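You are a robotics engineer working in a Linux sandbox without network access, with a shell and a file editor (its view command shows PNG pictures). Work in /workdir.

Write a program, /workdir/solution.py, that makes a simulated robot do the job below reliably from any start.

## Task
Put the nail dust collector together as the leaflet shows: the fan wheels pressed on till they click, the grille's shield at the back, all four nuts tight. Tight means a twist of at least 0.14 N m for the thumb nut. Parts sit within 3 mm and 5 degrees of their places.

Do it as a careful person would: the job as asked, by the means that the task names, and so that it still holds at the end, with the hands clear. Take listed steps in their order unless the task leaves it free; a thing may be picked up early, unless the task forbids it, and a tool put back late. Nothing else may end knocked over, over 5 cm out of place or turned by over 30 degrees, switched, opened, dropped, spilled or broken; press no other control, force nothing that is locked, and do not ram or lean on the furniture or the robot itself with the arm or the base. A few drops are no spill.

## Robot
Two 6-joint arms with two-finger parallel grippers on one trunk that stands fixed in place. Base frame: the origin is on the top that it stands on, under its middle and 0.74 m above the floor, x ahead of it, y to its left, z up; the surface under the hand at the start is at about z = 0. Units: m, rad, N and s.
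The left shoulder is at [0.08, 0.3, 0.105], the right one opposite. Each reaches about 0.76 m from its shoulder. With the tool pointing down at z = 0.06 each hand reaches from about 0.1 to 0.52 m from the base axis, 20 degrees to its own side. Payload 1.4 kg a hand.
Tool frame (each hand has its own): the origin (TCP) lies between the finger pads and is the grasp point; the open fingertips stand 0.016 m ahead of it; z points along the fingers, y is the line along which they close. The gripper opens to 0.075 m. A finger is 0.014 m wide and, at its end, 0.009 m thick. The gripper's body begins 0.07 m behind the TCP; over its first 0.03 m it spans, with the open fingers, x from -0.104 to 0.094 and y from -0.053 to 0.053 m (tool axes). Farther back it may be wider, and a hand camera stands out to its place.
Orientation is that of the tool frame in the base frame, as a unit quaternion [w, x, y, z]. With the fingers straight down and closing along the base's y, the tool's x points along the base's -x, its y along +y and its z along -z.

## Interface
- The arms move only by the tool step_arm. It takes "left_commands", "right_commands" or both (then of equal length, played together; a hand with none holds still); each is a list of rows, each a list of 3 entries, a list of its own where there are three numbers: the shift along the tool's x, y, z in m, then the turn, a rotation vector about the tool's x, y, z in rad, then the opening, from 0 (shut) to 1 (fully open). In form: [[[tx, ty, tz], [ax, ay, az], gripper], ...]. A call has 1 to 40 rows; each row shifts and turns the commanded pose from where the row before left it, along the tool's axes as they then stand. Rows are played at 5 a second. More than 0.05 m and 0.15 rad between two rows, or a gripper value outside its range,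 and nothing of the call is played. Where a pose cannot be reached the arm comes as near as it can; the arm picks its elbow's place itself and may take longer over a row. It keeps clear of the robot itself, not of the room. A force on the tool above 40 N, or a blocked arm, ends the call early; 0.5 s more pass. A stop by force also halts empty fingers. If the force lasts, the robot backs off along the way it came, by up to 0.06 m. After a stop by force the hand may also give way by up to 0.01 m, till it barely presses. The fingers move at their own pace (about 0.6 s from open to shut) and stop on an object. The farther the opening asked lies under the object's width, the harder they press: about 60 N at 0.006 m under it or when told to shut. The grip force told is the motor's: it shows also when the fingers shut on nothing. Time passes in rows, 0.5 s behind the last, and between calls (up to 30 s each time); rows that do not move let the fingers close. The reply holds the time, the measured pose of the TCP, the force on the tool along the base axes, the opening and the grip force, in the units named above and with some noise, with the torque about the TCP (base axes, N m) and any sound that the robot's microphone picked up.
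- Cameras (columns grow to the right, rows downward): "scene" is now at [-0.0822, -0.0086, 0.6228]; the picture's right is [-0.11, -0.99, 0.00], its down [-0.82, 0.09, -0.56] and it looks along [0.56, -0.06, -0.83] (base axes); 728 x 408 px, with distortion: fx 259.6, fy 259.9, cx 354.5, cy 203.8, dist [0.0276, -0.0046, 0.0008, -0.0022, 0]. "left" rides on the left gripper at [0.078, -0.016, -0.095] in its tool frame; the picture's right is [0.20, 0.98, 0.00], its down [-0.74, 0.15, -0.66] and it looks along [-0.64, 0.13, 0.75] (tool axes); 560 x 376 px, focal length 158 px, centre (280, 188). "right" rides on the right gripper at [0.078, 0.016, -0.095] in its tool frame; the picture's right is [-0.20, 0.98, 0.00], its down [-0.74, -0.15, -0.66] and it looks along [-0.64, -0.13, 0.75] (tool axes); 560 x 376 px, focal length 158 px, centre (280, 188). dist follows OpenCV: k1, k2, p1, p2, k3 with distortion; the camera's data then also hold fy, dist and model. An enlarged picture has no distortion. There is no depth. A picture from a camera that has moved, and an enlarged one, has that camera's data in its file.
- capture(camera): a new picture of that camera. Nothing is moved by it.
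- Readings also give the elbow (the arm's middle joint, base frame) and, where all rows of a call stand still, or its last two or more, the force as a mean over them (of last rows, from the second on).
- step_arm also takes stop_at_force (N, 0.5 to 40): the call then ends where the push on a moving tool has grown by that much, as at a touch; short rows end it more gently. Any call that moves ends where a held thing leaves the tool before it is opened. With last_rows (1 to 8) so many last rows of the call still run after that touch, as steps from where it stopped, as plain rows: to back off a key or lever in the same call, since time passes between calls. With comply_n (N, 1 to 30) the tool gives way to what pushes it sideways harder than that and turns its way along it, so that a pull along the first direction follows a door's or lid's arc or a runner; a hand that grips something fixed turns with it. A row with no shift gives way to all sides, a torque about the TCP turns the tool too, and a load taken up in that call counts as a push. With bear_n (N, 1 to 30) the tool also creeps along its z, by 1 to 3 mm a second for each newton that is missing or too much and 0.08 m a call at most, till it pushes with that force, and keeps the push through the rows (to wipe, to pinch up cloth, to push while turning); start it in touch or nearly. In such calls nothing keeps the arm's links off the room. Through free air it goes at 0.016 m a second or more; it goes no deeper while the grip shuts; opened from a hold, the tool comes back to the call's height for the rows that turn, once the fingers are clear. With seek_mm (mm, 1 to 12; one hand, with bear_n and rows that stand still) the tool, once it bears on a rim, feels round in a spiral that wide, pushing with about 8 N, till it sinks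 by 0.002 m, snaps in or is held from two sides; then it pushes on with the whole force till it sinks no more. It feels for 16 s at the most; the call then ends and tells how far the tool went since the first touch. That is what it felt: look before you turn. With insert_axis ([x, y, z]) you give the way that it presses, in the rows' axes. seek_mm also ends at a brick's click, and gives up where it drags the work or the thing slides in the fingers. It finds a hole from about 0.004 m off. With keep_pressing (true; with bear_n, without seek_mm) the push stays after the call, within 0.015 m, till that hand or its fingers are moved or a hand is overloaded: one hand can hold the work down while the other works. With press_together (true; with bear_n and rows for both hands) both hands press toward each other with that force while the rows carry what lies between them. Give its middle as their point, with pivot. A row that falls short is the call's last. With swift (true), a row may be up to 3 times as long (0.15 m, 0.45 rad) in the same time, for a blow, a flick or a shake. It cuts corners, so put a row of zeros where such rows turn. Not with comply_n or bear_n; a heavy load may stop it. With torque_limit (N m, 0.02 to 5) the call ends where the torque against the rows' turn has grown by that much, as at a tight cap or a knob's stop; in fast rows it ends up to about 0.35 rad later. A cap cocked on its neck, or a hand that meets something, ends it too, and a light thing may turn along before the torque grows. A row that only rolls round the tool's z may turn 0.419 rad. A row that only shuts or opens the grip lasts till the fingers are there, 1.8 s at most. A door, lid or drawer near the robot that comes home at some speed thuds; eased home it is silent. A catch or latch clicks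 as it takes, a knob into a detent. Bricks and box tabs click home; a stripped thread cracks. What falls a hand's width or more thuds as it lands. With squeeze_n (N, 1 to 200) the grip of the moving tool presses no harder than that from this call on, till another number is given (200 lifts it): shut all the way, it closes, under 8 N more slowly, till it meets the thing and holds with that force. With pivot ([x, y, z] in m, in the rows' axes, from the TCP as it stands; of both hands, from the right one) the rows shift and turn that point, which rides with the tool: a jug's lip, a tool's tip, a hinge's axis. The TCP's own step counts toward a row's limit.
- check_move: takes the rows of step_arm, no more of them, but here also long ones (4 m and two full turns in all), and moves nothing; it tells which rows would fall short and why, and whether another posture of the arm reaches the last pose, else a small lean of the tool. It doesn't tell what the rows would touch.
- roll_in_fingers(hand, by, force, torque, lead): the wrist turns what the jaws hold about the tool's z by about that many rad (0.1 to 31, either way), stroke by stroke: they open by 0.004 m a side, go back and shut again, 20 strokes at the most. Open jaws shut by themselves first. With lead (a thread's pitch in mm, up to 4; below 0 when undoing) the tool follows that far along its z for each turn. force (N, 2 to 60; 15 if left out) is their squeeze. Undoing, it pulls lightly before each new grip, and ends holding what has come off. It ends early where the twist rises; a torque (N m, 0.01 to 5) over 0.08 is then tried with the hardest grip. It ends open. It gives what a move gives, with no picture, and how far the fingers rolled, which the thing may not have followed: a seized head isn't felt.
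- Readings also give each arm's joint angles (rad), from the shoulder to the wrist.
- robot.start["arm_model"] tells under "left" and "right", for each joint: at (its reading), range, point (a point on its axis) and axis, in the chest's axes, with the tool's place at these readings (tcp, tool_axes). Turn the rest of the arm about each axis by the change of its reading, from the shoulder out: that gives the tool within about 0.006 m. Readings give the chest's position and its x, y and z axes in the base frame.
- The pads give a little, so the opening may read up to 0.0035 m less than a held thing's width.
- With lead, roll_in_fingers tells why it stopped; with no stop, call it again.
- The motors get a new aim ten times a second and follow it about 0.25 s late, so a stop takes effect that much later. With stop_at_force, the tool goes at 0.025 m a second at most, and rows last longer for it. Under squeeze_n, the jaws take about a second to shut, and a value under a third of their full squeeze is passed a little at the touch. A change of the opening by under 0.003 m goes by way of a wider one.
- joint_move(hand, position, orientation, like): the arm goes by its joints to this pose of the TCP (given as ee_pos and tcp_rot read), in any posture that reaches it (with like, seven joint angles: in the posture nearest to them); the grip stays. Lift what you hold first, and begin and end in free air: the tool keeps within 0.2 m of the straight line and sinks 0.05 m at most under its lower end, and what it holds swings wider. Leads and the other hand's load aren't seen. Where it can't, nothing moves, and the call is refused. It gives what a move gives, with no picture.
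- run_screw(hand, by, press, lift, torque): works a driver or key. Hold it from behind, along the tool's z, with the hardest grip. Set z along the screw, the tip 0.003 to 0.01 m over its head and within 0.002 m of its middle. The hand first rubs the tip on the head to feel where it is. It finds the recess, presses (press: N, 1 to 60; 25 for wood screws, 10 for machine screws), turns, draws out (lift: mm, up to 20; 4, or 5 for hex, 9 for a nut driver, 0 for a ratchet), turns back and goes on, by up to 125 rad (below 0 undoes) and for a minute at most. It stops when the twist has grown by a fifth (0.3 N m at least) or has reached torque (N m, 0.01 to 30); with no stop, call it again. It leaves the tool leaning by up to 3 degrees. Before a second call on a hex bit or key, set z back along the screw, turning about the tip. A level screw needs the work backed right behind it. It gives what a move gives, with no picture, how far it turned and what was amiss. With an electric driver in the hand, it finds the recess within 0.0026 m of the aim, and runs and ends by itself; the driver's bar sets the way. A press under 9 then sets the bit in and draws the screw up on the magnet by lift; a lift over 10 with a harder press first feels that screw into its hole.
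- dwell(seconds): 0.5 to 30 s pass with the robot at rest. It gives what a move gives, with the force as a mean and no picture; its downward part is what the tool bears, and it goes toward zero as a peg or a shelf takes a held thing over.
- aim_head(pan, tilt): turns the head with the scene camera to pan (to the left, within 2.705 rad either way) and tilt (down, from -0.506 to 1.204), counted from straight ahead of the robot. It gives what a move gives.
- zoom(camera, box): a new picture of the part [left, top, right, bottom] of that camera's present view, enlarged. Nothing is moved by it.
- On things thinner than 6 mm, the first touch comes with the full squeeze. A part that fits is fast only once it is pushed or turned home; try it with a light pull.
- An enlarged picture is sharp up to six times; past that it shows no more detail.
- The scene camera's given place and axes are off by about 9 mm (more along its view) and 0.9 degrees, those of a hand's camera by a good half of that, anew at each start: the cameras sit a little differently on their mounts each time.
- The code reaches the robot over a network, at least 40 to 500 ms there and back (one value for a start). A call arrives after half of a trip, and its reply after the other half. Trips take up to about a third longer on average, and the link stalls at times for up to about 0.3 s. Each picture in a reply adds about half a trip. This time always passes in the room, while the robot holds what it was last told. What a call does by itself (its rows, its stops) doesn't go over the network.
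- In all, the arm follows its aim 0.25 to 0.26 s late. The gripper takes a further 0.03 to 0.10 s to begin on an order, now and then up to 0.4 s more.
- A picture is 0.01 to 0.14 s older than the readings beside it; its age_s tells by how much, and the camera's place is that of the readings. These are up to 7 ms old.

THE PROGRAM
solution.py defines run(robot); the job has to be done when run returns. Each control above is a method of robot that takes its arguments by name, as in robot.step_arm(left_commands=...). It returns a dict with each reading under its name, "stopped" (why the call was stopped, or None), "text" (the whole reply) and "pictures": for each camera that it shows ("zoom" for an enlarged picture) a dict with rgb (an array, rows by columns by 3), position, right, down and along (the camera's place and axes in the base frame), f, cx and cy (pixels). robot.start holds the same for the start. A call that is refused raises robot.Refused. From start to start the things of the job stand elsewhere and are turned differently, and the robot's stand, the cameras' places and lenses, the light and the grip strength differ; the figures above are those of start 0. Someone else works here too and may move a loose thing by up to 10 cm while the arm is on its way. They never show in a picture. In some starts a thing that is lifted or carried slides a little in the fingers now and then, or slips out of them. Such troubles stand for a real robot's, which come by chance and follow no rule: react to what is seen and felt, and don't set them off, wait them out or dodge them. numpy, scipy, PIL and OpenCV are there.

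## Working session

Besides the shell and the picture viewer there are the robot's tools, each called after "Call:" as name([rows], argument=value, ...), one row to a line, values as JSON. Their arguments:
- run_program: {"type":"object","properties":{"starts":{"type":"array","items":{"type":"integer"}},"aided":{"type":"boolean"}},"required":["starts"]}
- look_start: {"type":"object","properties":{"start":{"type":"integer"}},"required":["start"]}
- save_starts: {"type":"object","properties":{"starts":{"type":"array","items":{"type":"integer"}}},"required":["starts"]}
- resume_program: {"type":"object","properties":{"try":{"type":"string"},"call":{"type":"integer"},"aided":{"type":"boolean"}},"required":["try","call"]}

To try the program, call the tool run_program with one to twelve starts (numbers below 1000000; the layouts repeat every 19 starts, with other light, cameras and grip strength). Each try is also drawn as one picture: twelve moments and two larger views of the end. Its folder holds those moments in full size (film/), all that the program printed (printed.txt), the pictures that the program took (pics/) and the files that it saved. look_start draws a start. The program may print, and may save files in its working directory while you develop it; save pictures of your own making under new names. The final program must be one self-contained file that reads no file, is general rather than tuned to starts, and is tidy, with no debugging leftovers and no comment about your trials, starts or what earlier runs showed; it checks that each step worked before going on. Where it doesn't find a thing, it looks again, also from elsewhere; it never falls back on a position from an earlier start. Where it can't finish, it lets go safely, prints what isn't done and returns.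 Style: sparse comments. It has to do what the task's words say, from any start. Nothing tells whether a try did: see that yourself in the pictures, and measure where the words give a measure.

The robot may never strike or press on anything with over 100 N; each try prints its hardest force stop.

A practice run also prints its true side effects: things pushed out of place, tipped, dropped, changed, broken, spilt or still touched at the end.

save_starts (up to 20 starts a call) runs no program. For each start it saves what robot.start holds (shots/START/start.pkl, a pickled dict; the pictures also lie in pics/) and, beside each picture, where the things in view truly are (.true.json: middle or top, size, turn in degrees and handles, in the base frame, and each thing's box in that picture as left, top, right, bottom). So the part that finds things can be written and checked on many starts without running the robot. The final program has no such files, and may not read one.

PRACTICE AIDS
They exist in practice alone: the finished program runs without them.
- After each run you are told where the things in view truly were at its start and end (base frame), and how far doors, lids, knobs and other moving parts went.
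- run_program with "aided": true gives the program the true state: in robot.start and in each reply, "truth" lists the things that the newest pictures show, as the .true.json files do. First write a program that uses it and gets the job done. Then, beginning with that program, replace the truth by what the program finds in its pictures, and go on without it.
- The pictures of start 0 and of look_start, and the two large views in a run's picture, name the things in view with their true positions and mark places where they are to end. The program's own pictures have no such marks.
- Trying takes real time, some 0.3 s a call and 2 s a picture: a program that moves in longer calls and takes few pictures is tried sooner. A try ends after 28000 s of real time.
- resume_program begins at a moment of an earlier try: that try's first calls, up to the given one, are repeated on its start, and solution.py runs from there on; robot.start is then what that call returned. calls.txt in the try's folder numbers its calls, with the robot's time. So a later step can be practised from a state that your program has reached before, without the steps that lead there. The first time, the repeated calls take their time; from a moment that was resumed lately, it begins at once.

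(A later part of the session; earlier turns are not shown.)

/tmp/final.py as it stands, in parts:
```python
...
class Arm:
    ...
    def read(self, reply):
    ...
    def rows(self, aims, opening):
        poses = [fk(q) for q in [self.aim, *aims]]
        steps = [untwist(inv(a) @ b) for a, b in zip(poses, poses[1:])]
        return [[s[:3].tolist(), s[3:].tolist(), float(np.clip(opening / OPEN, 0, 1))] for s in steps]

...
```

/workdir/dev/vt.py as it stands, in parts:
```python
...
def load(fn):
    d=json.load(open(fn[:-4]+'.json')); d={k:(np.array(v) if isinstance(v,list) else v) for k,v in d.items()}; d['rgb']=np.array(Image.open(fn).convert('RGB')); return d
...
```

Call:
run_program(starts=[106,107,108,109,110,115,116,119,121,122,123,124])

```text
start 106: the program ran to its end; ended at 2281 s after 1238 calls; force stops 0; side effects: none; picture: runs/050_start106/film.png
truly, at the start (base frame, m): dust collector case middle [0.548, -0.313, 0.041], turned -130.0 degrees; fan motor middle [0.24, -0.114, 0.014], turned -11.0 degrees; pleated filter middle [0.621, -0.459, 0.011], turned 145.0 degrees; fan motor middle [0.408, -0.161, 0.014], turned 57.0 degrees; pleated filter middle [0.735, -0.559, 0.011], turned 126.0 degrees; fan guard middle [0.58, -0.663, 0.011], turned -115.0 degrees; top grille middle [0.388, -0.443, 0.014], turned 139.0 degrees; wrist rest middle [0.767, -0.435, 0.018], turned -60.0 degrees; fan wheel middle [0.296, -0.275, 0.008], turned -73.0 degrees; fan wheel middle [0.151, -0.194, 0.008], turned -176.0 degrees; thumb nut middle [0.438, -0.11, 0.008], turned -127.0 degrees; thumb nut middle [0.33, -0.134, 0.008], turned -79.0 degrees; thumb nut middle [0.374, -0.063, 0.008], turned 146.0 degrees; thumb nut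 middle [0.335, -0.017, 0.008], turned 72.0 degrees; bamboo tray middle [0.323, 0.356, 0.015], turned 45.0 degrees; dust collector leaflet middle [0.223, -0.578, 0.133], turned 126.0 degrees
truly, at the end (base frame, m): dust collector case middle [0.253, -0.025, 0.041], turned 145.0 degrees; pleated filter middle [0.271, -0.073, 0.056], turned -36.0 degrees; pleated filter middle [0.2, -0.024, 0.056], turned 145.0 degrees; fan guard middle [0.236, -0.048, 0.053], turned -35.0 degrees; top grille middle [0.236, -0.048, 0.081], turned 144.0 degrees; wrist rest middle [0.287, 0.022, 0.063], turned 145.0 degrees; thumb nut middle [0.177, 0.037, 0.078], turned -121.0 degrees; thumb nut middle [0.136, -0.022, 0.078], turned -48.0 degrees; thumb nut middle [0.337, -0.076, 0.078], turned -150.0 degrees; thumb nut middle [0.295, -0.135, 0.078], turned 80.0 degrees; bamboo tray middle [0.323, 0.356, 0.015], turned 45.0 degrees
Done.

start 107: the program ran to its end; ended at 1916 s after 1159 calls; force stops 0; side effects: none; picture: runs/050_start107/film.png
truly, at the start (base frame, m): dust collector case middle [0.491, -0.278, 0.041], turned 130.0 degrees; fan motor middle [0.332, -0.036, 0.014], turned -11.0 degrees; pleated filter middle [0.498, -0.528, 0.011], turned -71.0 degrees; fan motor middle [0.563, -0.149, 0.014], turned -74.0 degrees; pleated filter middle [0.672, -0.54, 0.011], turned 147.0 degrees; fan guard middle [0.585, -0.693, 0.011], turned -139.0 degrees; top grille middle [0.366, -0.4, 0.014], turned 137.0 degrees; wrist rest middle [0.702, -0.4, 0.018], turned 136.0 degrees; fan wheel middle [0.214, -0.234, 0.008], turned 28.0 degrees; fan wheel middle [0.09, -0.144, 0.008], turned -34.0 degrees; thumb nut middle [0.295, -0.21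, 0.008], turned 33.0 degrees; thumb nut middle [0.34, -0.168, 0.008], turned 171.0 degrees; thumb nut middle [0.395, -0.111, 0.008], turned 31.0 degrees; thumb nut middle [0.232, -0.146, 0.008], turned -137.0 degrees; bamboo tray middle [0.323, 0.356, 0.015], turned 45.0 degrees; dust collector leaflet middle [0.237, -0.573, 0.133], turned 139.0 degrees
truly, at the end (base frame, m): dust collector case middle [0.254, -0.025, 0.041], turned 145.0 degrees; pleated filter middle [0.272, -0.074, 0.056], turned -35.0 degrees; pleated filter middle [0.2, -0.025, 0.056], turned -35.0 degrees; fan guard middle [0.237, -0.05, 0.053], turned -35.0 degrees; top grille middle [0.237, -0.048, 0.081], turned 145.0 degrees; wrist rest middle [0.287, 0.021, 0.063], turned -35.0 degrees; thumb nut middle [0.338, -0.077, 0.078], turned 101.0 degrees; thumb nut middle [0.178, 0.037, 0.078], turned -85.0 degrees; thumb nut middle [0.136, -0.022, 0.078], turned 63.0 degrees; thumb nut middle [0.296, -0.135, 0.078], turned 81.0 degrees; bamboo tray middle [0.323, 0.356, 0.015], turned 45.0 degrees
Done.

start 108: the program ran to its end; ended at 2270 s after 1151 calls; force stops 0; side effects: none; picture: runs/050_start108/film.png
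truly, at the start (base frame, m): dust collector case middle [0.518, -0.317, 0.041], turned 136.0 degrees; fan motor middle [0.293, -0.269, 0.014], turned -33.0 degrees; pleated filter middle [0.642, -0.514, 0.011], turned 33.0 degrees; fan motor middle [0.524, -0.134, 0.014], turned 141.0 degrees; pleated filter middle [0.739, -0.58, 0.011], turned -61.0 degrees; fan guard middle [0.556, -0.623, 0.011], turned 155.0 degrees; top grille middle [0.373, -0.44, 0.014], turned 135.0 degrees; wrist rest middle [0.775, -0.434, 0.018], turned 125.0 degrees; fan wheel middle [0.201, -0.287, 0.008], turned 147.0 degrees; fan wheel middle [0.137, -0.182, 0.008], turned 128.0 degrees; thumb nut middle [0.385, -0.19, 0.008], turned 179.0 degrees; thumb nut middle [0.475, -0.16, 0.008], turned -76.0 degrees; thumb nut middle [0.204, -0.102, 0.008], turned 131.0 degrees; thumb nut middle [0.39, -0.054, 0.008], turned 131.0 degrees; bamboo tray middle [0.323, 0.356, 0.015], turned 45.0 degrees; dust collector leaflet middle [0.202, -0.54, 0.133], turned 134.0 degrees
truly, at the end (base frame, m): dust collector case middle [0.302, -0.063, 0.041], turned 135.0 degrees; pleated filter middle [0.311, -0.115, 0.056], turned 135.0 degrees; fan motor middle [0.25, -0.053, 0.021], turned -107.0 degrees; pleated filter middle [0.25, -0.053, 0.056], turned -46.0 degrees; fan guard middle [0.28, -0.083, 0.053], turned 134.0 degrees; top grille middle [0.281, -0.083, 0.081], turned 135.0 degrees; wrist rest middle [0.343, -0.023, 0.063], turned -45.0 degrees; thumb nut middle [0.324, -0.178, 0.078], turned 151.0 degrees; thumb nut middle [0.186, -0.039, 0.078], turned -54.0 degrees; thumb nut middle [0.238, 0.012, 0.078], turned 95.0 degrees; thumb nut middle [0.375, -0.128, 0.078], turned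 50.0 degrees; bamboo tray middle [0.323, 0.356, 0.015], turned 45.0 degrees
Trying again: there is no room for the nut
Trying again: the arm was stopped: stopped in row 9 (right hand): the held thing left the tool; the commanded pose is now the measured one
Trying again: the arm was stopped: stopped in row 10 (right hand): the held thing left the tool; the commanded pose is now the measured one
Trying again: the arm was stopped: stopped in row 7 (right hand): the held thing left the tool; the commanded pose is now the measured one
Done.

start 109: the program ran to its end; ended at 1648 s after 1032 calls; force stops 0; side effects: none; picture: runs/050_start109/film.png
truly, at the start (base frame, m): dust collector case middle [0.469, -0.226, 0.041], turned 133.0 degrees; fan motor middle [0.206, -0.113, 0.014], turned 93.0 degrees; pleated filter middle [0.554, -0.407, 0.011], turned 163.0 degrees; fan motor middle [0.274, -0.181, 0.014], turned -69.0 degrees; pleated filter middle [0.659, -0.499, 0.011], turned -52.0 degrees; fan guard middle [0.532, -0.581, 0.011], turned 120.0 degrees; top grille middle [0.337, -0.4, 0.014], turned 129.0 degrees; wrist rest middle [0.691, -0.36, 0.018], turned 120.0 degrees; fan wheel middle [0.154, -0.18, 0.008], turned 146.0 degrees; fan wheel middle [0.255, 0.022, 0.008], turned 43.0 degrees; thumb nut middle [0.33, -0.114, 0.008], turned 41.0 degrees; thumb nut middle [0.381, -0.099, 0.008], turned -66.0 degrees; thumb nut middle [0.324, -0.05, 0.008], turned -58.0 degrees; thumb nut middle [0.232, 0.133, 0.008], turned -48.0 degrees; bamboo tray middle [0.252, 0.426, 0.015], turned 45.0 degrees; dust collector leaflet middle [0.231, -0.583, 0.133], turned 139.0 degrees
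truly, at the end (base frame, m): dust collector case middle [0.364, -0.128, 0.041], turned 120.0 degrees; pleated filter middle [0.36, -0.181, 0.056], turned -60.0 degrees; pleated filter middle [0.318, -0.105, 0.056], turned -60.0 degrees; fan guard middle [0.338, -0.142, 0.053], turned -60.0 degrees; top grille middle [0.339, -0.142, 0.081], turned 120.0 degrees; wrist rest middle [0.414, -0.1, 0.063], turned -60.0 degrees; thumb nut middle [0.321, -0.04, 0.078], turned 38.0 degrees; thumb nut middle [0.357, -0.246, 0.078], turned 135.0 degrees; thumb nut middle [0.419, -0.21, 0.078], turned -132.0 degrees; thumb nut middle [0.258, -0.076, 0.078], turned -12.0 degrees; bamboo tray middle [0.252, 0.426, 0.015], turned 45.0 degrees
Done.

start 110: the program ran to its end; ended at 2037 s after 1031 calls; force stops 0; side effects: none; picture: runs/050_start110/film.png
truly, at the start (base frame, m): dust collector case middle [0.539, -0.298, 0.041], turned 138.0 degrees; fan motor middle [0.334, -0.225, 0.014], turned -37.0 degrees; pleated filter middle [0.687, -0.483, 0.011], turned -48.0 degrees; fan motor middle [0.217, -0.22, 0.014], turned -24.0 degrees; pleated filter middle [0.744, -0.596, 0.011], turned 150.0 degrees; fan guard middle [0.605, -0.701, 0.011], turned 146.0 degrees; top grille middle [0.417, -0.479, 0.014], turned 124.0 degrees; wrist rest middle [0.787, -0.444, 0.018], turned 135.0 degrees; fan wheel middle [0.295, -0.329, 0.008], turned 177.0 degrees; fan wheel middle [0.238, -0.082, 0.008], turned -149.0 degrees; thumb nut middle [0.43, -0.192, 0.008], turned -53.0 degrees; thumb nut middle [0.373, -0.151, 0.008], turned -24.0 degrees; thumb nut middle [0.402, -0.065, 0.008], turned 76.0 degrees; thumb nut middle [0.311, -0.158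, 0.008], turned 174.0 degrees; bamboo tray middle [0.323, 0.356, 0.015], turned 45.0 degrees; dust collector leaflet middle [0.296, -0.646, 0.133], turned 135.0 degrees
truly, at the end (base frame, m): dust collector case middle [0.25, -0.024, 0.041], turned 145.0 degrees; pleated filter middle [0.268, -0.075, 0.056], turned -35.0 degrees; pleated filter middle [0.196, -0.023, 0.056], turned -35.0 degrees; fan guard middle [0.233, -0.049, 0.053], turned 145.0 degrees; top grille middle [0.234, -0.048, 0.081], turned 145.0 degrees; wrist rest middle [0.283, 0.022, 0.063], turned -35.0 degrees; thumb nut middle [0.173, 0.037, 0.078], turned -21.0 degrees; thumb nut middle [0.292, -0.134, 0.078], turned -42.0 degrees; thumb nut middle [0.132, -0.022, 0.078], turned 134.0 degrees; thumb nut middle [0.334, -0.075, 0.078], turned 154.0 degrees; bamboo tray middle [0.323, 0.356, 0.015], turned 45.0 degrees
Done.

start 115: the program ran to its end; ended at 2067 s after 1081 calls; force stops 0; side effects: none; picture: runs/050_start115/film.png
truly, at the start (base frame, m): dust collector case middle [0.48, -0.216, 0.041], turned 142.0 degrees; pleated filter middle [0.565, -0.407, 0.011], turned 146.0 degrees; fan motor middle [0.332, -0.06, 0.014], turned 15.0 degrees; pleated filter middle [0.656, -0.507, 0.011], turned -151.0 degrees; fan guard middle [0.518, -0.565, 0.011], turned 131.0 degrees; top grille middle [0.345, -0.354, 0.014], turned 137.0 degrees; wrist rest middle [0.683, -0.349, 0.018], turned -55.0 degrees; fan wheel middle [0.171, -0.205, 0.008], turned 132.0 degrees; fan wheel middle [0.099, -0.039, 0.008], turned 136.0 degrees; thumb nut middle [0.39, -0.093, 0.008], turned 75.0 degrees; thumb nut middle [0.282, -0.213, 0.008], turned 42.0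 degrees; thumb nut middle [0.304, 0.033, 0.008], turned 163.0 degrees; thumb nut middle [0.18, -0.008, 0.008], turned 98.0 degrees; bamboo tray middle [0.252, 0.426, 0.015], turned 45.0 degrees; dust collector leaflet middle [0.249, -0.604, 0.133], turned 134.0 degrees
truly, at the end (base frame, m): dust collector case middle [0.318, -0.082, 0.041], turned 141.0 degrees; pleated filter middle [0.333, -0.134, 0.056], turned -39.0 degrees; pleated filter middle [0.265, -0.078, 0.056], turned -39.0 degrees; fan guard middle [0.299, -0.105, 0.053], turned -39.0 degrees; top grille middle [0.3, -0.105, 0.081], turned 141.0 degrees; wrist rest middle [0.354, -0.038, 0.063], turned -39.0 degrees; thumb nut middle [0.2, -0.071, 0.078], turned -64.0 degrees; thumb nut middle [0.398, -0.139, 0.078], turned 43.0 degrees; thumb nut middle [0.246, -0.015, 0.078], turned -89.0 degrees; thumb nut middle [0.352, -0.195, 0.078], turned -24.0 degrees; bamboo tray middle [0.252, 0.426, 0.015], turned 45.0 degrees
Done.

start 116: the program ran to its end; ended at 2037 s after 1051 calls; force stops 0; side effects: none; picture: runs/050_start116/film.png
truly, at the start (base frame, m): dust collector case middle [0.486, -0.269, 0.041], turned 143.0 degrees; fan motor middle [0.291, 0.009, 0.014], turned -33.0 degrees; pleated filter middle [0.548, -0.476, 0.011], turned 134.0 degrees; fan motor middle [0.264, -0.107, 0.014], turned -133.0 degrees; pleated filter middle [0.657, -0.524, 0.011], turned 145.0 degrees; fan guard middle [0.486, -0.584, 0.011], turned -54.0 degrees; top grille middle [0.317, -0.406, 0.014], turned 141.0 degrees; wrist rest middle [0.713, -0.428, 0.018], turned 135.0 degrees; fan wheel middle [0.19, -0.23, 0.008], turned -34.0 degrees; fan wheel middle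 [0.063, -0.103, 0.008], turned -21.0 degrees; thumb nut middle [0.348, -0.121, 0.008], turned -135.0 degrees; thumb nut middle [0.403, -0.017, 0.008], turned 113.0 degrees; thumb nut middle [0.231, -0.154, 0.008], turned -58.0 degrees; thumb nut middle [0.171, -0.094, 0.008], turned 83.0 degrees; bamboo tray middle [0.288, 0.391, 0.015], turned 45.0 degrees; dust collector leaflet middle [0.242, -0.609, 0.133], turned 132.0 degrees
truly, at the end (base frame, m): dust collector case middle [0.388, -0.181, 0.041], turned 109.0 degrees; pleated filter middle [0.373, -0.233, 0.056], turned -71.0 degrees; pleated filter middle [0.345, -0.15, 0.056], turned -71.0 degrees; fan guard middle [0.36, -0.191, 0.053], turned 109.0 degrees; top grille middle [0.36, -0.19, 0.081], turned 109.0 degrees; wrist rest middle [0.442, -0.163, 0.063], turned -71.0 degrees; thumb nut middle [0.362, -0.086, 0.078], turned -155.0 degrees; thumb nut middle [0.294, -0.11, 0.078], turned 52.0 degrees; thumb nut middle [0.358, -0.295, 0.078], turned 142.0 degrees; thumb nut middle [0.426, -0.272, 0.078], turned -9.0 degrees; bamboo tray middle [0.288, 0.391, 0.015], turned 45.0 degrees
Done.

start 119: the program ran to its end; ended at 1732 s after 1015 calls; force stops 0; side effects: none; picture: runs/050_start119/film.png
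truly, at the start (base frame, m): dust collector case middle [0.542, -0.262, 0.041], turned 134.0 degrees; fan motor middle [0.195, 0.016, 0.014], turned -92.0 degrees; fan motor middle [0.186, -0.192, 0.014], turned -61.0 degrees; pleated filter middle [0.697, -0.561, 0.011], turned 101.0 degrees; fan guard middle [0.575, -0.661, 0.011], turned -40.0 degrees; top grille middle [0.38, -0.424, 0.014], turned 144.0 degrees; wrist rest middle [0.736, -0.425, 0.018], turned -47.0 degrees; fan wheel middle [0.303, -0.247, 0.008], turned -61.0 degrees; fan wheel middle [0.276, -0.069, 0.008], turned 49.0 degrees; thumb nut middle [0.412, -0.166, 0.008], turned 49.0 degrees; thumb nut middle [0.325, -0.129, 0.008], turned -129.0 degrees; thumb nut middle [0.369, -0.057, 0.008], turned -12.0 degrees; thumb nut middle [0.426, -0.091, 0.008], turned -173.0 degrees; bamboo tray middle [0.323, 0.356, 0.015], turned 45.0 degrees; dust collector leaflet middle [0.298, -0.664, 0.133], turned 132.0 degrees
truly, at the end (base frame, m): dust collector case middle [0.276, -0.04, 0.041], turned 139.0 degrees; pleated filter middle [0.289, -0.092, 0.056], turned 139.0 degrees; pleated filter middle [0.222, -0.034, 0.056], turned 139.0 degrees; fan guard middle [0.256, -0.063, 0.053], turned 139.0 degrees; top grille middle [0.257, -0.062, 0.081], turned 139.0 degrees; wrist rest middle [0.314, 0.003, 0.063], turned 139.0 degrees; thumb nut middle [0.307, -0.154, 0.078], turned 38.0 degrees; thumb nut middle [0.206, 0.029, 0.078], turned 151.0 degrees; thumb nut middle [0.354, -0.1, 0.078], turned -31.0 degrees; thumb nut middle [0.159, -0.026, 0.078], turned -119.0 degrees; bamboo tray middle [0.323, 0.356, 0.015], turned 45.0 degrees
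Trying again: the arm was stopped: stopped in row 9 (right hand): the held thing left the tool; the commanded pose is now the measured one
Done.

start 121: the program ran to its end; ended at 1547 s after 936 calls; force stops 0; side effects: none; picture: runs/050_start121/film.png
truly, at the start (base frame, m): dust collector case middle [0.457, -0.222, 0.041], turned 135.0 degrees; fan motor middle [0.353, -0.077, 0.014], turned 26.0 degrees; pleated filter middle [0.55, -0.402, 0.011], turned 95.0 degrees; fan motor middle [0.081, -0.128, 0.014], turned -100.0 degrees; pleated filter middle [0.642, -0.491, 0.011], turned -137.0 degrees; fan guard middle [0.496, -0.557, 0.011], turned 130.0 degrees; top grille middle [0.337, -0.39, 0.014], turned 138.0 degrees; wrist rest middle [0.708, -0.358, 0.018], turned 145.0 degrees; fan wheel middle [0.202, -0.255, 0.008], turned -92.0 degrees; fan wheel middle [0.232, -0.044, 0.008], turned 146.0 degrees; thumb nut middle [0.41, -0.038, 0.008], turned -77.0 degrees; thumb nut middle [0.369, -0.002, 0.008], turned -5.0 degrees; thumb nut middle [0.195, 0.03, 0.008], turned 167.0 degrees; thumb nut middle [0.298, 0.06, 0.008], turned -170.0 degrees; bamboo tray middle [0.252, 0.426, 0.015], turned 45.0 degrees; dust collector leaflet middle [0.255, -0.587, 0.133], turned 138.0 degrees
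truly, at the end (base frame, m): dust collector case middle [0.289, -0.112, 0.041], turned 128.0 degrees; pleated filter middle [0.292, -0.164, 0.056], turned 128.0 degrees; pleated filter middle [0.238, -0.096, 0.056], turned -52.0 degrees; fan guard middle [0.265, -0.13, 0.053], turned -53.0 degrees; top grille middle [0.266, -0.129, 0.081], turned 128.0 degrees; wrist rest middle [0.334, -0.077, 0.063], turned -52.0 degrees; thumb nut middle [0.177, -0.075, 0.078], turned -59.0 degrees; thumb nut middle [0.297, -0.229, 0.078], turned -49.0 degrees; thumb nut middle [0.354, -0.185, 0.078], turned 77.0 degrees; thumb nut middle [0.234, -0.031, 0.078], turned 165.0 degrees; bamboo tray middle [0.252, 0.426, 0.015], turned 45.0 degrees
Done.

start 122: the program ran to its end; ended at 1900 s after 1115 calls; force stops 0; side effects: none; picture: runs/050_start122/film.png
truly, at the start (base frame, m): dust collector case middle [0.52, -0.307, 0.041], turned 137.0 degrees; fan motor middle [0.39, -0.166, 0.014], turned -129.0 degrees; fan motor middle [0.462, -0.1, 0.014], turned 123.0 degrees; pleated filter middle [0.699, -0.568, 0.011], turned -93.0 degrees; fan guard middle [0.557, -0.622, 0.011], turned -44.0 degrees; top grille middle [0.362, -0.441, 0.014], turned 138.0 degrees; wrist rest middle [0.729, -0.427, 0.018], turned 134.0 degrees; fan wheel middle [0.211, -0.282, 0.008], turned 163.0 degrees; fan wheel middle [0.213, -0.086, 0.008], turned 33.0 degrees; thumb nut middle [0.301, -0.154, 0.008], turned -52.0 degrees; thumb nut middle [0.376, -0.219, 0.008], turned 123.0 degrees; thumb nut middle [0.344, -0.093, 0.008], turned 76.0 degrees; thumb nut middle [0.302, 0.061, 0.008], turned -175.0 degrees; bamboo tray middle [0.323, 0.356, 0.015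], turned 45.0 degrees; dust collector leaflet middle [0.24, -0.62, 0.133], turned 131.0 degrees
truly, at the end (base frame, m): dust collector case middle [0.238, -0.042, 0.041], turned 145.0 degrees; pleated filter middle [0.256, -0.091, 0.056], turned 145.0 degrees; fan motor middle [0.186, -0.042, 0.021], turned 62.0 degrees; pleated filter middle [0.185, -0.041, 0.056], turned -35.0 degrees; fan guard middle [0.221, -0.067, 0.053], turned 145.0 degrees; top grille middle [0.223, -0.066, 0.081], turned 145.0 degrees; wrist rest middle [0.271, 0.005, 0.063], turned 145.0 degrees; thumb nut middle [0.282, -0.152, 0.078], turned -45.0 degrees; thumb nut middle [0.161, 0.019, 0.078], turned -178.0 degrees; thumb nut middle [0.323, -0.093, 0.078], turned 17.0 degrees; thumb nut middle [0.12, -0.041, 0.078], turned -160.0 degrees; bamboo tray middle [0.323, 0.356, 0.015], turned 45.0 degrees
Done.

start 123: the program ran to its end; ended at 1871 s after 971 calls; force stops 0; side effects: none; picture: runs/050_start123/film.png
truly, at the start (base frame, m): dust collector case middle [0.46, -0.202, 0.041], turned 135.0 degrees; fan motor middle [0.323, -0.098, 0.014], turned 157.0 degrees; pleated filter middle [0.563, -0.407, 0.011], turned 132.0 degrees; fan motor middle [0.212, 0.036, 0.014], turned -167.0 degrees; pleated filter middle [0.431, -0.486, 0.011], turned -36.0 degrees; fan guard middle [0.555, -0.597, 0.011], turned 112.0 degrees; top grille middle [0.305, -0.361, 0.014], turned 142.0 degrees; wrist rest middle [0.701, -0.38, 0.018], turned -25.0 degrees; fan wheel middle [0.196, -0.152, 0.008], turned 1.0 degrees; fan wheel middle [0.074, -0.113, 0.008], turned -117.0 degrees; thumb nut middle [0.42, -0.042, 0.008], turned 62.0 degrees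; thumb nut middle [0.341, -0.022, 0.008], turned 27.0 degrees; thumb nut middle [0.238, -0.017, 0.008], turned -145.0 degrees; thumb nut middle [0.286, 0.021, 0.008], turned 145.0 degrees; bamboo tray middle [0.252, 0.426, 0.015], turned 45.0 degrees; dust collector leaflet middle [0.212, -0.586, 0.133], turned 136.0 degrees
truly, at the end (base frame, m): dust collector case middle [0.362, -0.13, 0.041], turned 119.0 degrees; pleated filter middle [0.315, -0.106, 0.056], turned 119.0 degrees; pleated filter middle [0.356, -0.182, 0.056], turned -61.0 degrees; fan guard middle [0.336, -0.144, 0.053], turned 119.0 degrees; top grille middle [0.337, -0.144, 0.081], turned 119.0 degrees; wrist rest middle [0.413, -0.103, 0.063], turned 119.0 degrees; thumb nut middle [0.321, -0.041, 0.078], turned -146.0 degrees; thumb nut middle [0.258, -0.075, 0.078], turned -14.0 degrees; thumb nut middle [0.415, -0.213, 0.078], turned 42.0 degrees; thumb nut middle [0.352, -0.247, 0.078], turned 63.0 degrees; bamboo tray middle [0.252, 0.426, 0.015], turned 45.0 degrees
Done.

start 124: the program ran to its end; ended at 1973 s after 1177 calls; force stops 0; side effects: none; picture: runs/050_start124/film.png
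truly, at the start (base frame, m): dust collector case middle [0.52, -0.291, 0.041], turned 139.0 degrees; fan motor middle [0.377, -0.029, 0.014], turned 145.0 degrees; pleated filter middle [0.606, -0.485, 0.011], turned 137.0 degrees; fan motor middle [0.413, -0.081, 0.014], turned 110.0 degrees; pleated filter middle [0.707, -0.567, 0.011], turned 154.0 degrees; fan guard middle [0.566, -0.709, 0.011], turned 65.0 degrees; top grille middle [0.406, -0.434, 0.014], turned 134.0 degrees; wrist rest middle [0.752, -0.429, 0.018], turned -57.0 degrees; fan wheel middle [0.275, -0.243, 0.008], turned -137.0 degrees; fan wheel middle [0.165, -0.15, 0.008], turned 71.0 degrees; thumb nut middle [0.364, -0.159, 0.008], turned 47.0 degrees; thumb nut middle [0.273, -0.133, 0.008], turned -16.0 degrees; thumb nut middle [0.231, -0.059, 0.008], turned -81.0 degrees; thumb nut middle [0.309, -0.003, 0.008], turned 110.0 degrees; bamboo tray middle [0.323, 0.356, 0.015], turned 45.0 degrees; dust collector leaflet middle [0.279, -0.563, 0.133], turned 135.0 degrees
truly, at the end (base frame, m): dust collector case middle [0.253, -0.026, 0.041], turned 145.0 degrees; fan motor middle [0.271, -0.075, 0.021], turned 138.0 degrees; pleated filter middle [0.271, -0.076, 0.056], turned 145.0 degrees; fan motor middle [0.2, -0.025, 0.021], turned -90.0 degrees; pleated filter middle [0.198, -0.025, 0.056], turned -35.0 degrees; fan guard middle [0.236, -0.05, 0.053], turned 145.0 degrees; top grille middle [0.236, -0.049, 0.081], turned 145.0 degrees; wrist rest middle [0.285, 0.02, 0.063], turned 145.0 degrees; thumb nut middle [0.135, -0.023, 0.078], turned 86.0 degrees; thumb nut middle [0.176, 0.036, 0.078], turned 29.0 degrees; thumb nut middle [0.337, -0.077, 0.078], turned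 162.0 degrees; thumb nut middle [0.295, -0.136, 0.078], turned 48.0 degrees; bamboo tray middle [0.323, 0.356, 0.015], turned 45.0 degrees
Trying again: the guard is out of reach
Done.
```

```bash
cd /workdir; cp -al runs/050_* keep/; cat > dev/chk.py <<'E'
import numpy as np,sys
# rows: start, case x y yaw, filters, guard, grille, rest  (mm)
def check(rows):
    for r in rows.strip().split('\n'):
        s,*v=map(float,r.split());c=np.array(v[:2]);a=np.radians(v[2]);R=np.array([[np.cos(a),np.sin(a)],[-np.sin(a),np.cos(a)]])
        P=(np.reshape(v[3:],(-1,2))-c)@R.T;P[:2,0]=np.abs(P[:2,0])
        off=P-[[43.6,29.5],[43.6,29.5],[0,29.5],[0,28.5],[0,-57]]
        print(int(s),np.linalg.norm(off,axis=1).round(1))
check(sys.stdin.read())
E
python3 dev/chk.py <<'E'
106 253 -25 145 271 -73 200 -24 236 -48 236 -48 287 22
107 254 -25 145 272 -74 200 -25 237 -50 237 -48 287 21
108 302 -63 135 311 -115 250 -53 280 -83 281 -83 343 -23
109 364 -128 120 360 -181 318 -105 338 -142 339 -142 414 -100
110 250 -24 145 268 -75 196 -23 233 -49 234 -48 283 22
115 318 -82 141 333 -134 265 -78 299 -105 300 -105 354 -38
116 388 -181 109 373 -233 345 -150 360 -191 360 -190 442 -163
119 276 -40 139 289 -92 222 -34 256 -63 257 -62 314 3
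121 289 -112 128 292 -164 238 -96 265 -130 266 -129 334 -77
122 238 -42 145 256 -91 185 -41 221 -67 223 -66 271 5
123 362 -130 119 315 -106 356 -182 336 -144 337 -144 413 -103
124 253 -26 145 271 -76 198 -25 236 -50 236 -49 285 20
E
for d in runs/050_*; do echo "$d snaps $(python3 -c "
import pickle
l,_=pickle.load(open('$d/log.pkl','rb'));print(sum('snap' in x[3]['text'] for x in l),'thud',sum('thud' in x[3]['text'] for x in l),'crack',sum('crack' in x[3]['text'] for x in l))") tight $(grep ' tight ' $d/log.txt | awk '{printf "%s ",$4}') $(tail -1 $d/log.txt | cut -d' ' -f3-)"; done
for s in 108 124 119; do echo == $s; grep -B4 -A1 TROUBLE runs/050_start$s/log.txt | grep -v survey | cut -c1-190; done
```

```text
106 [1.4 0.4 1.2 0.7 1.3]
107 [0.8 1.6 0.8 0.7 0.8]
108 [1.  0.3 1.4 0.9 0.8]
109 [0.6 1.3 0.9 0.4 0.8]
110 [2.  1.4 0.8 0.7 0.8]
115 [1.7 0.8 0.4 0.9 0.3]
116 [1.8 1.1 0.4 1.1 0.6]
119 [1.3 1.8 1.  0.6 0.6]
121 [0.8 0.9 0.8 0.8 0.1]
122 [0.8 0.4 0.8 1.5 0.4]
123 [0.2 1.4 0.4 0.2 1.3]
124 [1.1 2.4 0.2 0.7 1. ]
runs/050_start106 snaps 2 thud 0 crack 0 tight 38.0 38.2 38.1 38.0  real 3373 cpu 112 
runs/050_start107 snaps 2 thud 0 crack 0 tight 39.1 38.4 38.5 38.5  real 2994 cpu 90 
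runs/050_start108 snaps 2 thud 0 crack 0 tight 38.6 38.8 38.8 38.9  real 3261 cpu 166 
runs/050_start109 snaps 2 thud 0 crack 0 tight 38.4 39.1 37.9 38.1  real 2722 cpu 85 
runs/050_start110 snaps 2 thud 0 crack 0 tight 38.4 38.2 38.5 38.2  real 3066 cpu 79 
runs/050_start115 snaps 2 thud 0 crack 0 tight 38.0 38.1 38.2 38.1  real 2983 cpu 83 
runs/050_start116 snaps 2 thud 0 crack 0 tight 38.0 38.2 38.1 38.1  real 3111 cpu 79 
runs/050_start119 snaps 2 thud 0 crack 0 tight 38.5 38.8 38.5 38.6  real 2803 cpu 100 
runs/050_start121 snaps 2 thud 0 crack 0 tight 38.1 38.0 38.0 38.4  real 2546 cpu 77 
runs/050_start122 snaps 2 thud 0 crack 0 tight 38.4 38.4 37.8 38.0  real 2909 cpu 89 
runs/050_start123 snaps 2 thud 0 crack 0 tight 38.4 38.4 38.2 38.4  real 2856 cpu 82 
runs/050_start124 snaps 2 thud 0 crack 0 tight 38.4 38.2 37.9 38.1  real 3069 cpu 115 
== 108
44 72s case place 0.33 45 135 ['nut', 'nut'] 2.0 
74 72s TROUBLE there is no room for the nut 
87 103s measure case 0.68 [ 0.2  0.1  0.2  0.  -0.   0. ] #7
--
211 329s grip 30.2 52.0 [ 0.6  0.   1.4  0.   0.  -0. ] 
213 331s held 1 0.58 [ 0.1  0.3 -0.1  0.3  1.  -0.3] #21
213 331s turn 4.5 
215 335s STOPPED step_arm stopped in row 9 (right hand): the held thing left the tool; the commanded pose is now the measured one 
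215 335s TROUBLE the arm was stopped: stopped in row 9 (right hand): the held thing left the tool; the commanded pose is now the measured one 
228 347s measure case 0.73 [-0.  0.  0.  0.  0. -0.] #22
--
244 395s grip 30.5 51.5 [-0.4 -0.   1.1 -0.  -0.2 -0. ] 
246 396s held 1 0.6 [ 0.1  0.1  0.3  0.4 -0.3 -0.3] #26
246 396s turn 3.2 
248 401s STOPPED step_arm stopped in row 10 (right hand): the held thing left the tool; the commanded pose is now the measured one 
248 401s TROUBLE the arm was stopped: stopped in row 10 (right hand): the held thing left the tool; the commanded pose is now the measured one 
261 412s measure case 0.74 [ 0.   0.1  0.1  0.   0.  -0. ] #27
--
302 501s grip 30.3 52.1 [ 1.  -0.   0.8  0.   0.3 -0. ] 
304 503s held 1 0.62 [-0.6  0.2 -0.1  0.1  0.1 -0.2] #33
304 503s turn 1.7 
306 507s STOPPED step_arm stopped in row 7 (right hand): the held thing left the tool; the commanded pose is now the measured one 
306 507s TROUBLE the arm was stopped: stopped in row 7 (right hand): the held thing left the tool; the commanded pose is now the measured one 
319 518s measure case 0.73 [-0.  -0.1 -0.1 -0.   0.   0. ] #34
== 124
382 534s measure guard 0.72 [-3.8  0.8 -5.9  0.4  1.4  0. ] #67
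384 538s pressed [-2.   4.  -1.5] 
385 543s dragged [-108.7  117.4   -0. ] [-108.4  114.4   -0. ] 
388 545s measure guard 0.67 [-0.6 -1.6 -4.5  0.4  0.3  0.7] #68
388 545s TROUBLE the guard is out of reach 
401 556s measure case 0.81 [-0.5  1.2 -0.   0.  -0.  -0.1] #69
== 119
210 281s grip 30.3 56.3 [ 0.3  0.   1.6 -0.   0.2 -0. ] 
212 282s held 1 0.64 [-0.1  0.5  0.6  0.4 -0.2 -0.3] #28
212 282s turn 1.7 
216 286s STOPPED step_arm stopped in row 9 (right hand): the held thing left the tool; the commanded pose is now the measured one 
216 286s TROUBLE the arm was stopped: stopped in row 9 (right hand): the held thing left the tool; the commanded pose is now the measured one 
229 296s measure case 0.72 [-1.3  0.5  0.1  0.   0.  -0.1] #29
```

View /workdir/runs/050_start108/film.png

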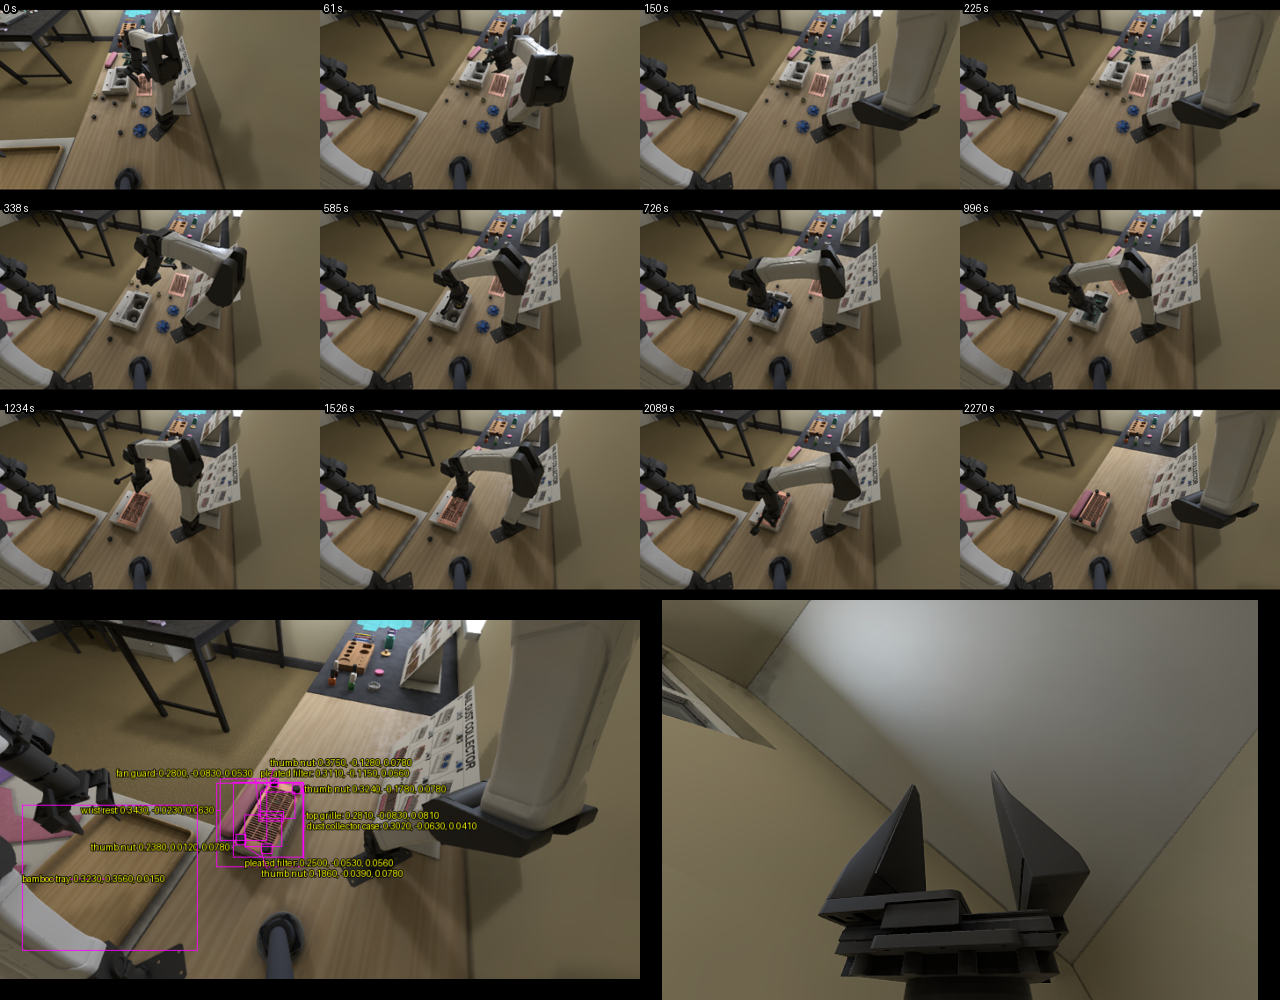

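```bash
cd /workdir && ls && cat dev/final.py && diff -r src bak/src_050 && echo same
```

```text
__pycache__
bak
dev
keep
log.txt
pics
runs
shots
solution.py
src
start0
view
import glob,re,ast,sys
s=''.join(open(f).read() for f in sorted(glob.glob('/workdir/src/[st][1-9]*.py')))
s=''.join(l for l in s.splitlines(True) if not re.match(r'\s*(for view, _ in sights: )?(note|checkpoint)\(',l))
s=s.replace("        miss = arm.settle(q - lift, move(","        arm.settle(q - lift, move(")
tree=ast.parse(s)
assert not re.search(r'\bnote\(|checkpoint|_tb|MMDEG|DEV\b|open\(|truth',s)
for f in ast.walk(tree):
    if isinstance(f,ast.FunctionDef):
        st={n.id for n in ast.walk(f) if isinstance(n,ast.Name) and isinstance(n.ctx,ast.Store)}|{a.arg for a in f.args.args}
        ld={n.id for n in ast.walk(f) if isinstance(n,ast.Name) and isinstance(n.ctx,ast.Load)}
        if st-ld-{'_','self','cls'}: print('unused in',f.name,st-ld-{'_','self','cls'})
names=[n.name for n in ast.walk(tree) if isinstance(n,(ast.FunctionDef,ast.ClassDef))]+[t.id for n in tree.body if isinstance(n,ast.Assign) for x in n.targets for t in ast.walk(x) if isinstance(t,ast.Name)]
print('never used:',[n for n in names if len(re.findall(r'\b'+n+r'\b',s))<2 and not n.startswith('__')])
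print('long lines:',sum(len(l)>132 for l in s.splitlines()),'of',len(s.splitlines()))
open(sys.argv[1] if len(sys.argv)>1 else '/workdir/solution.py','w').write(s)
same
```

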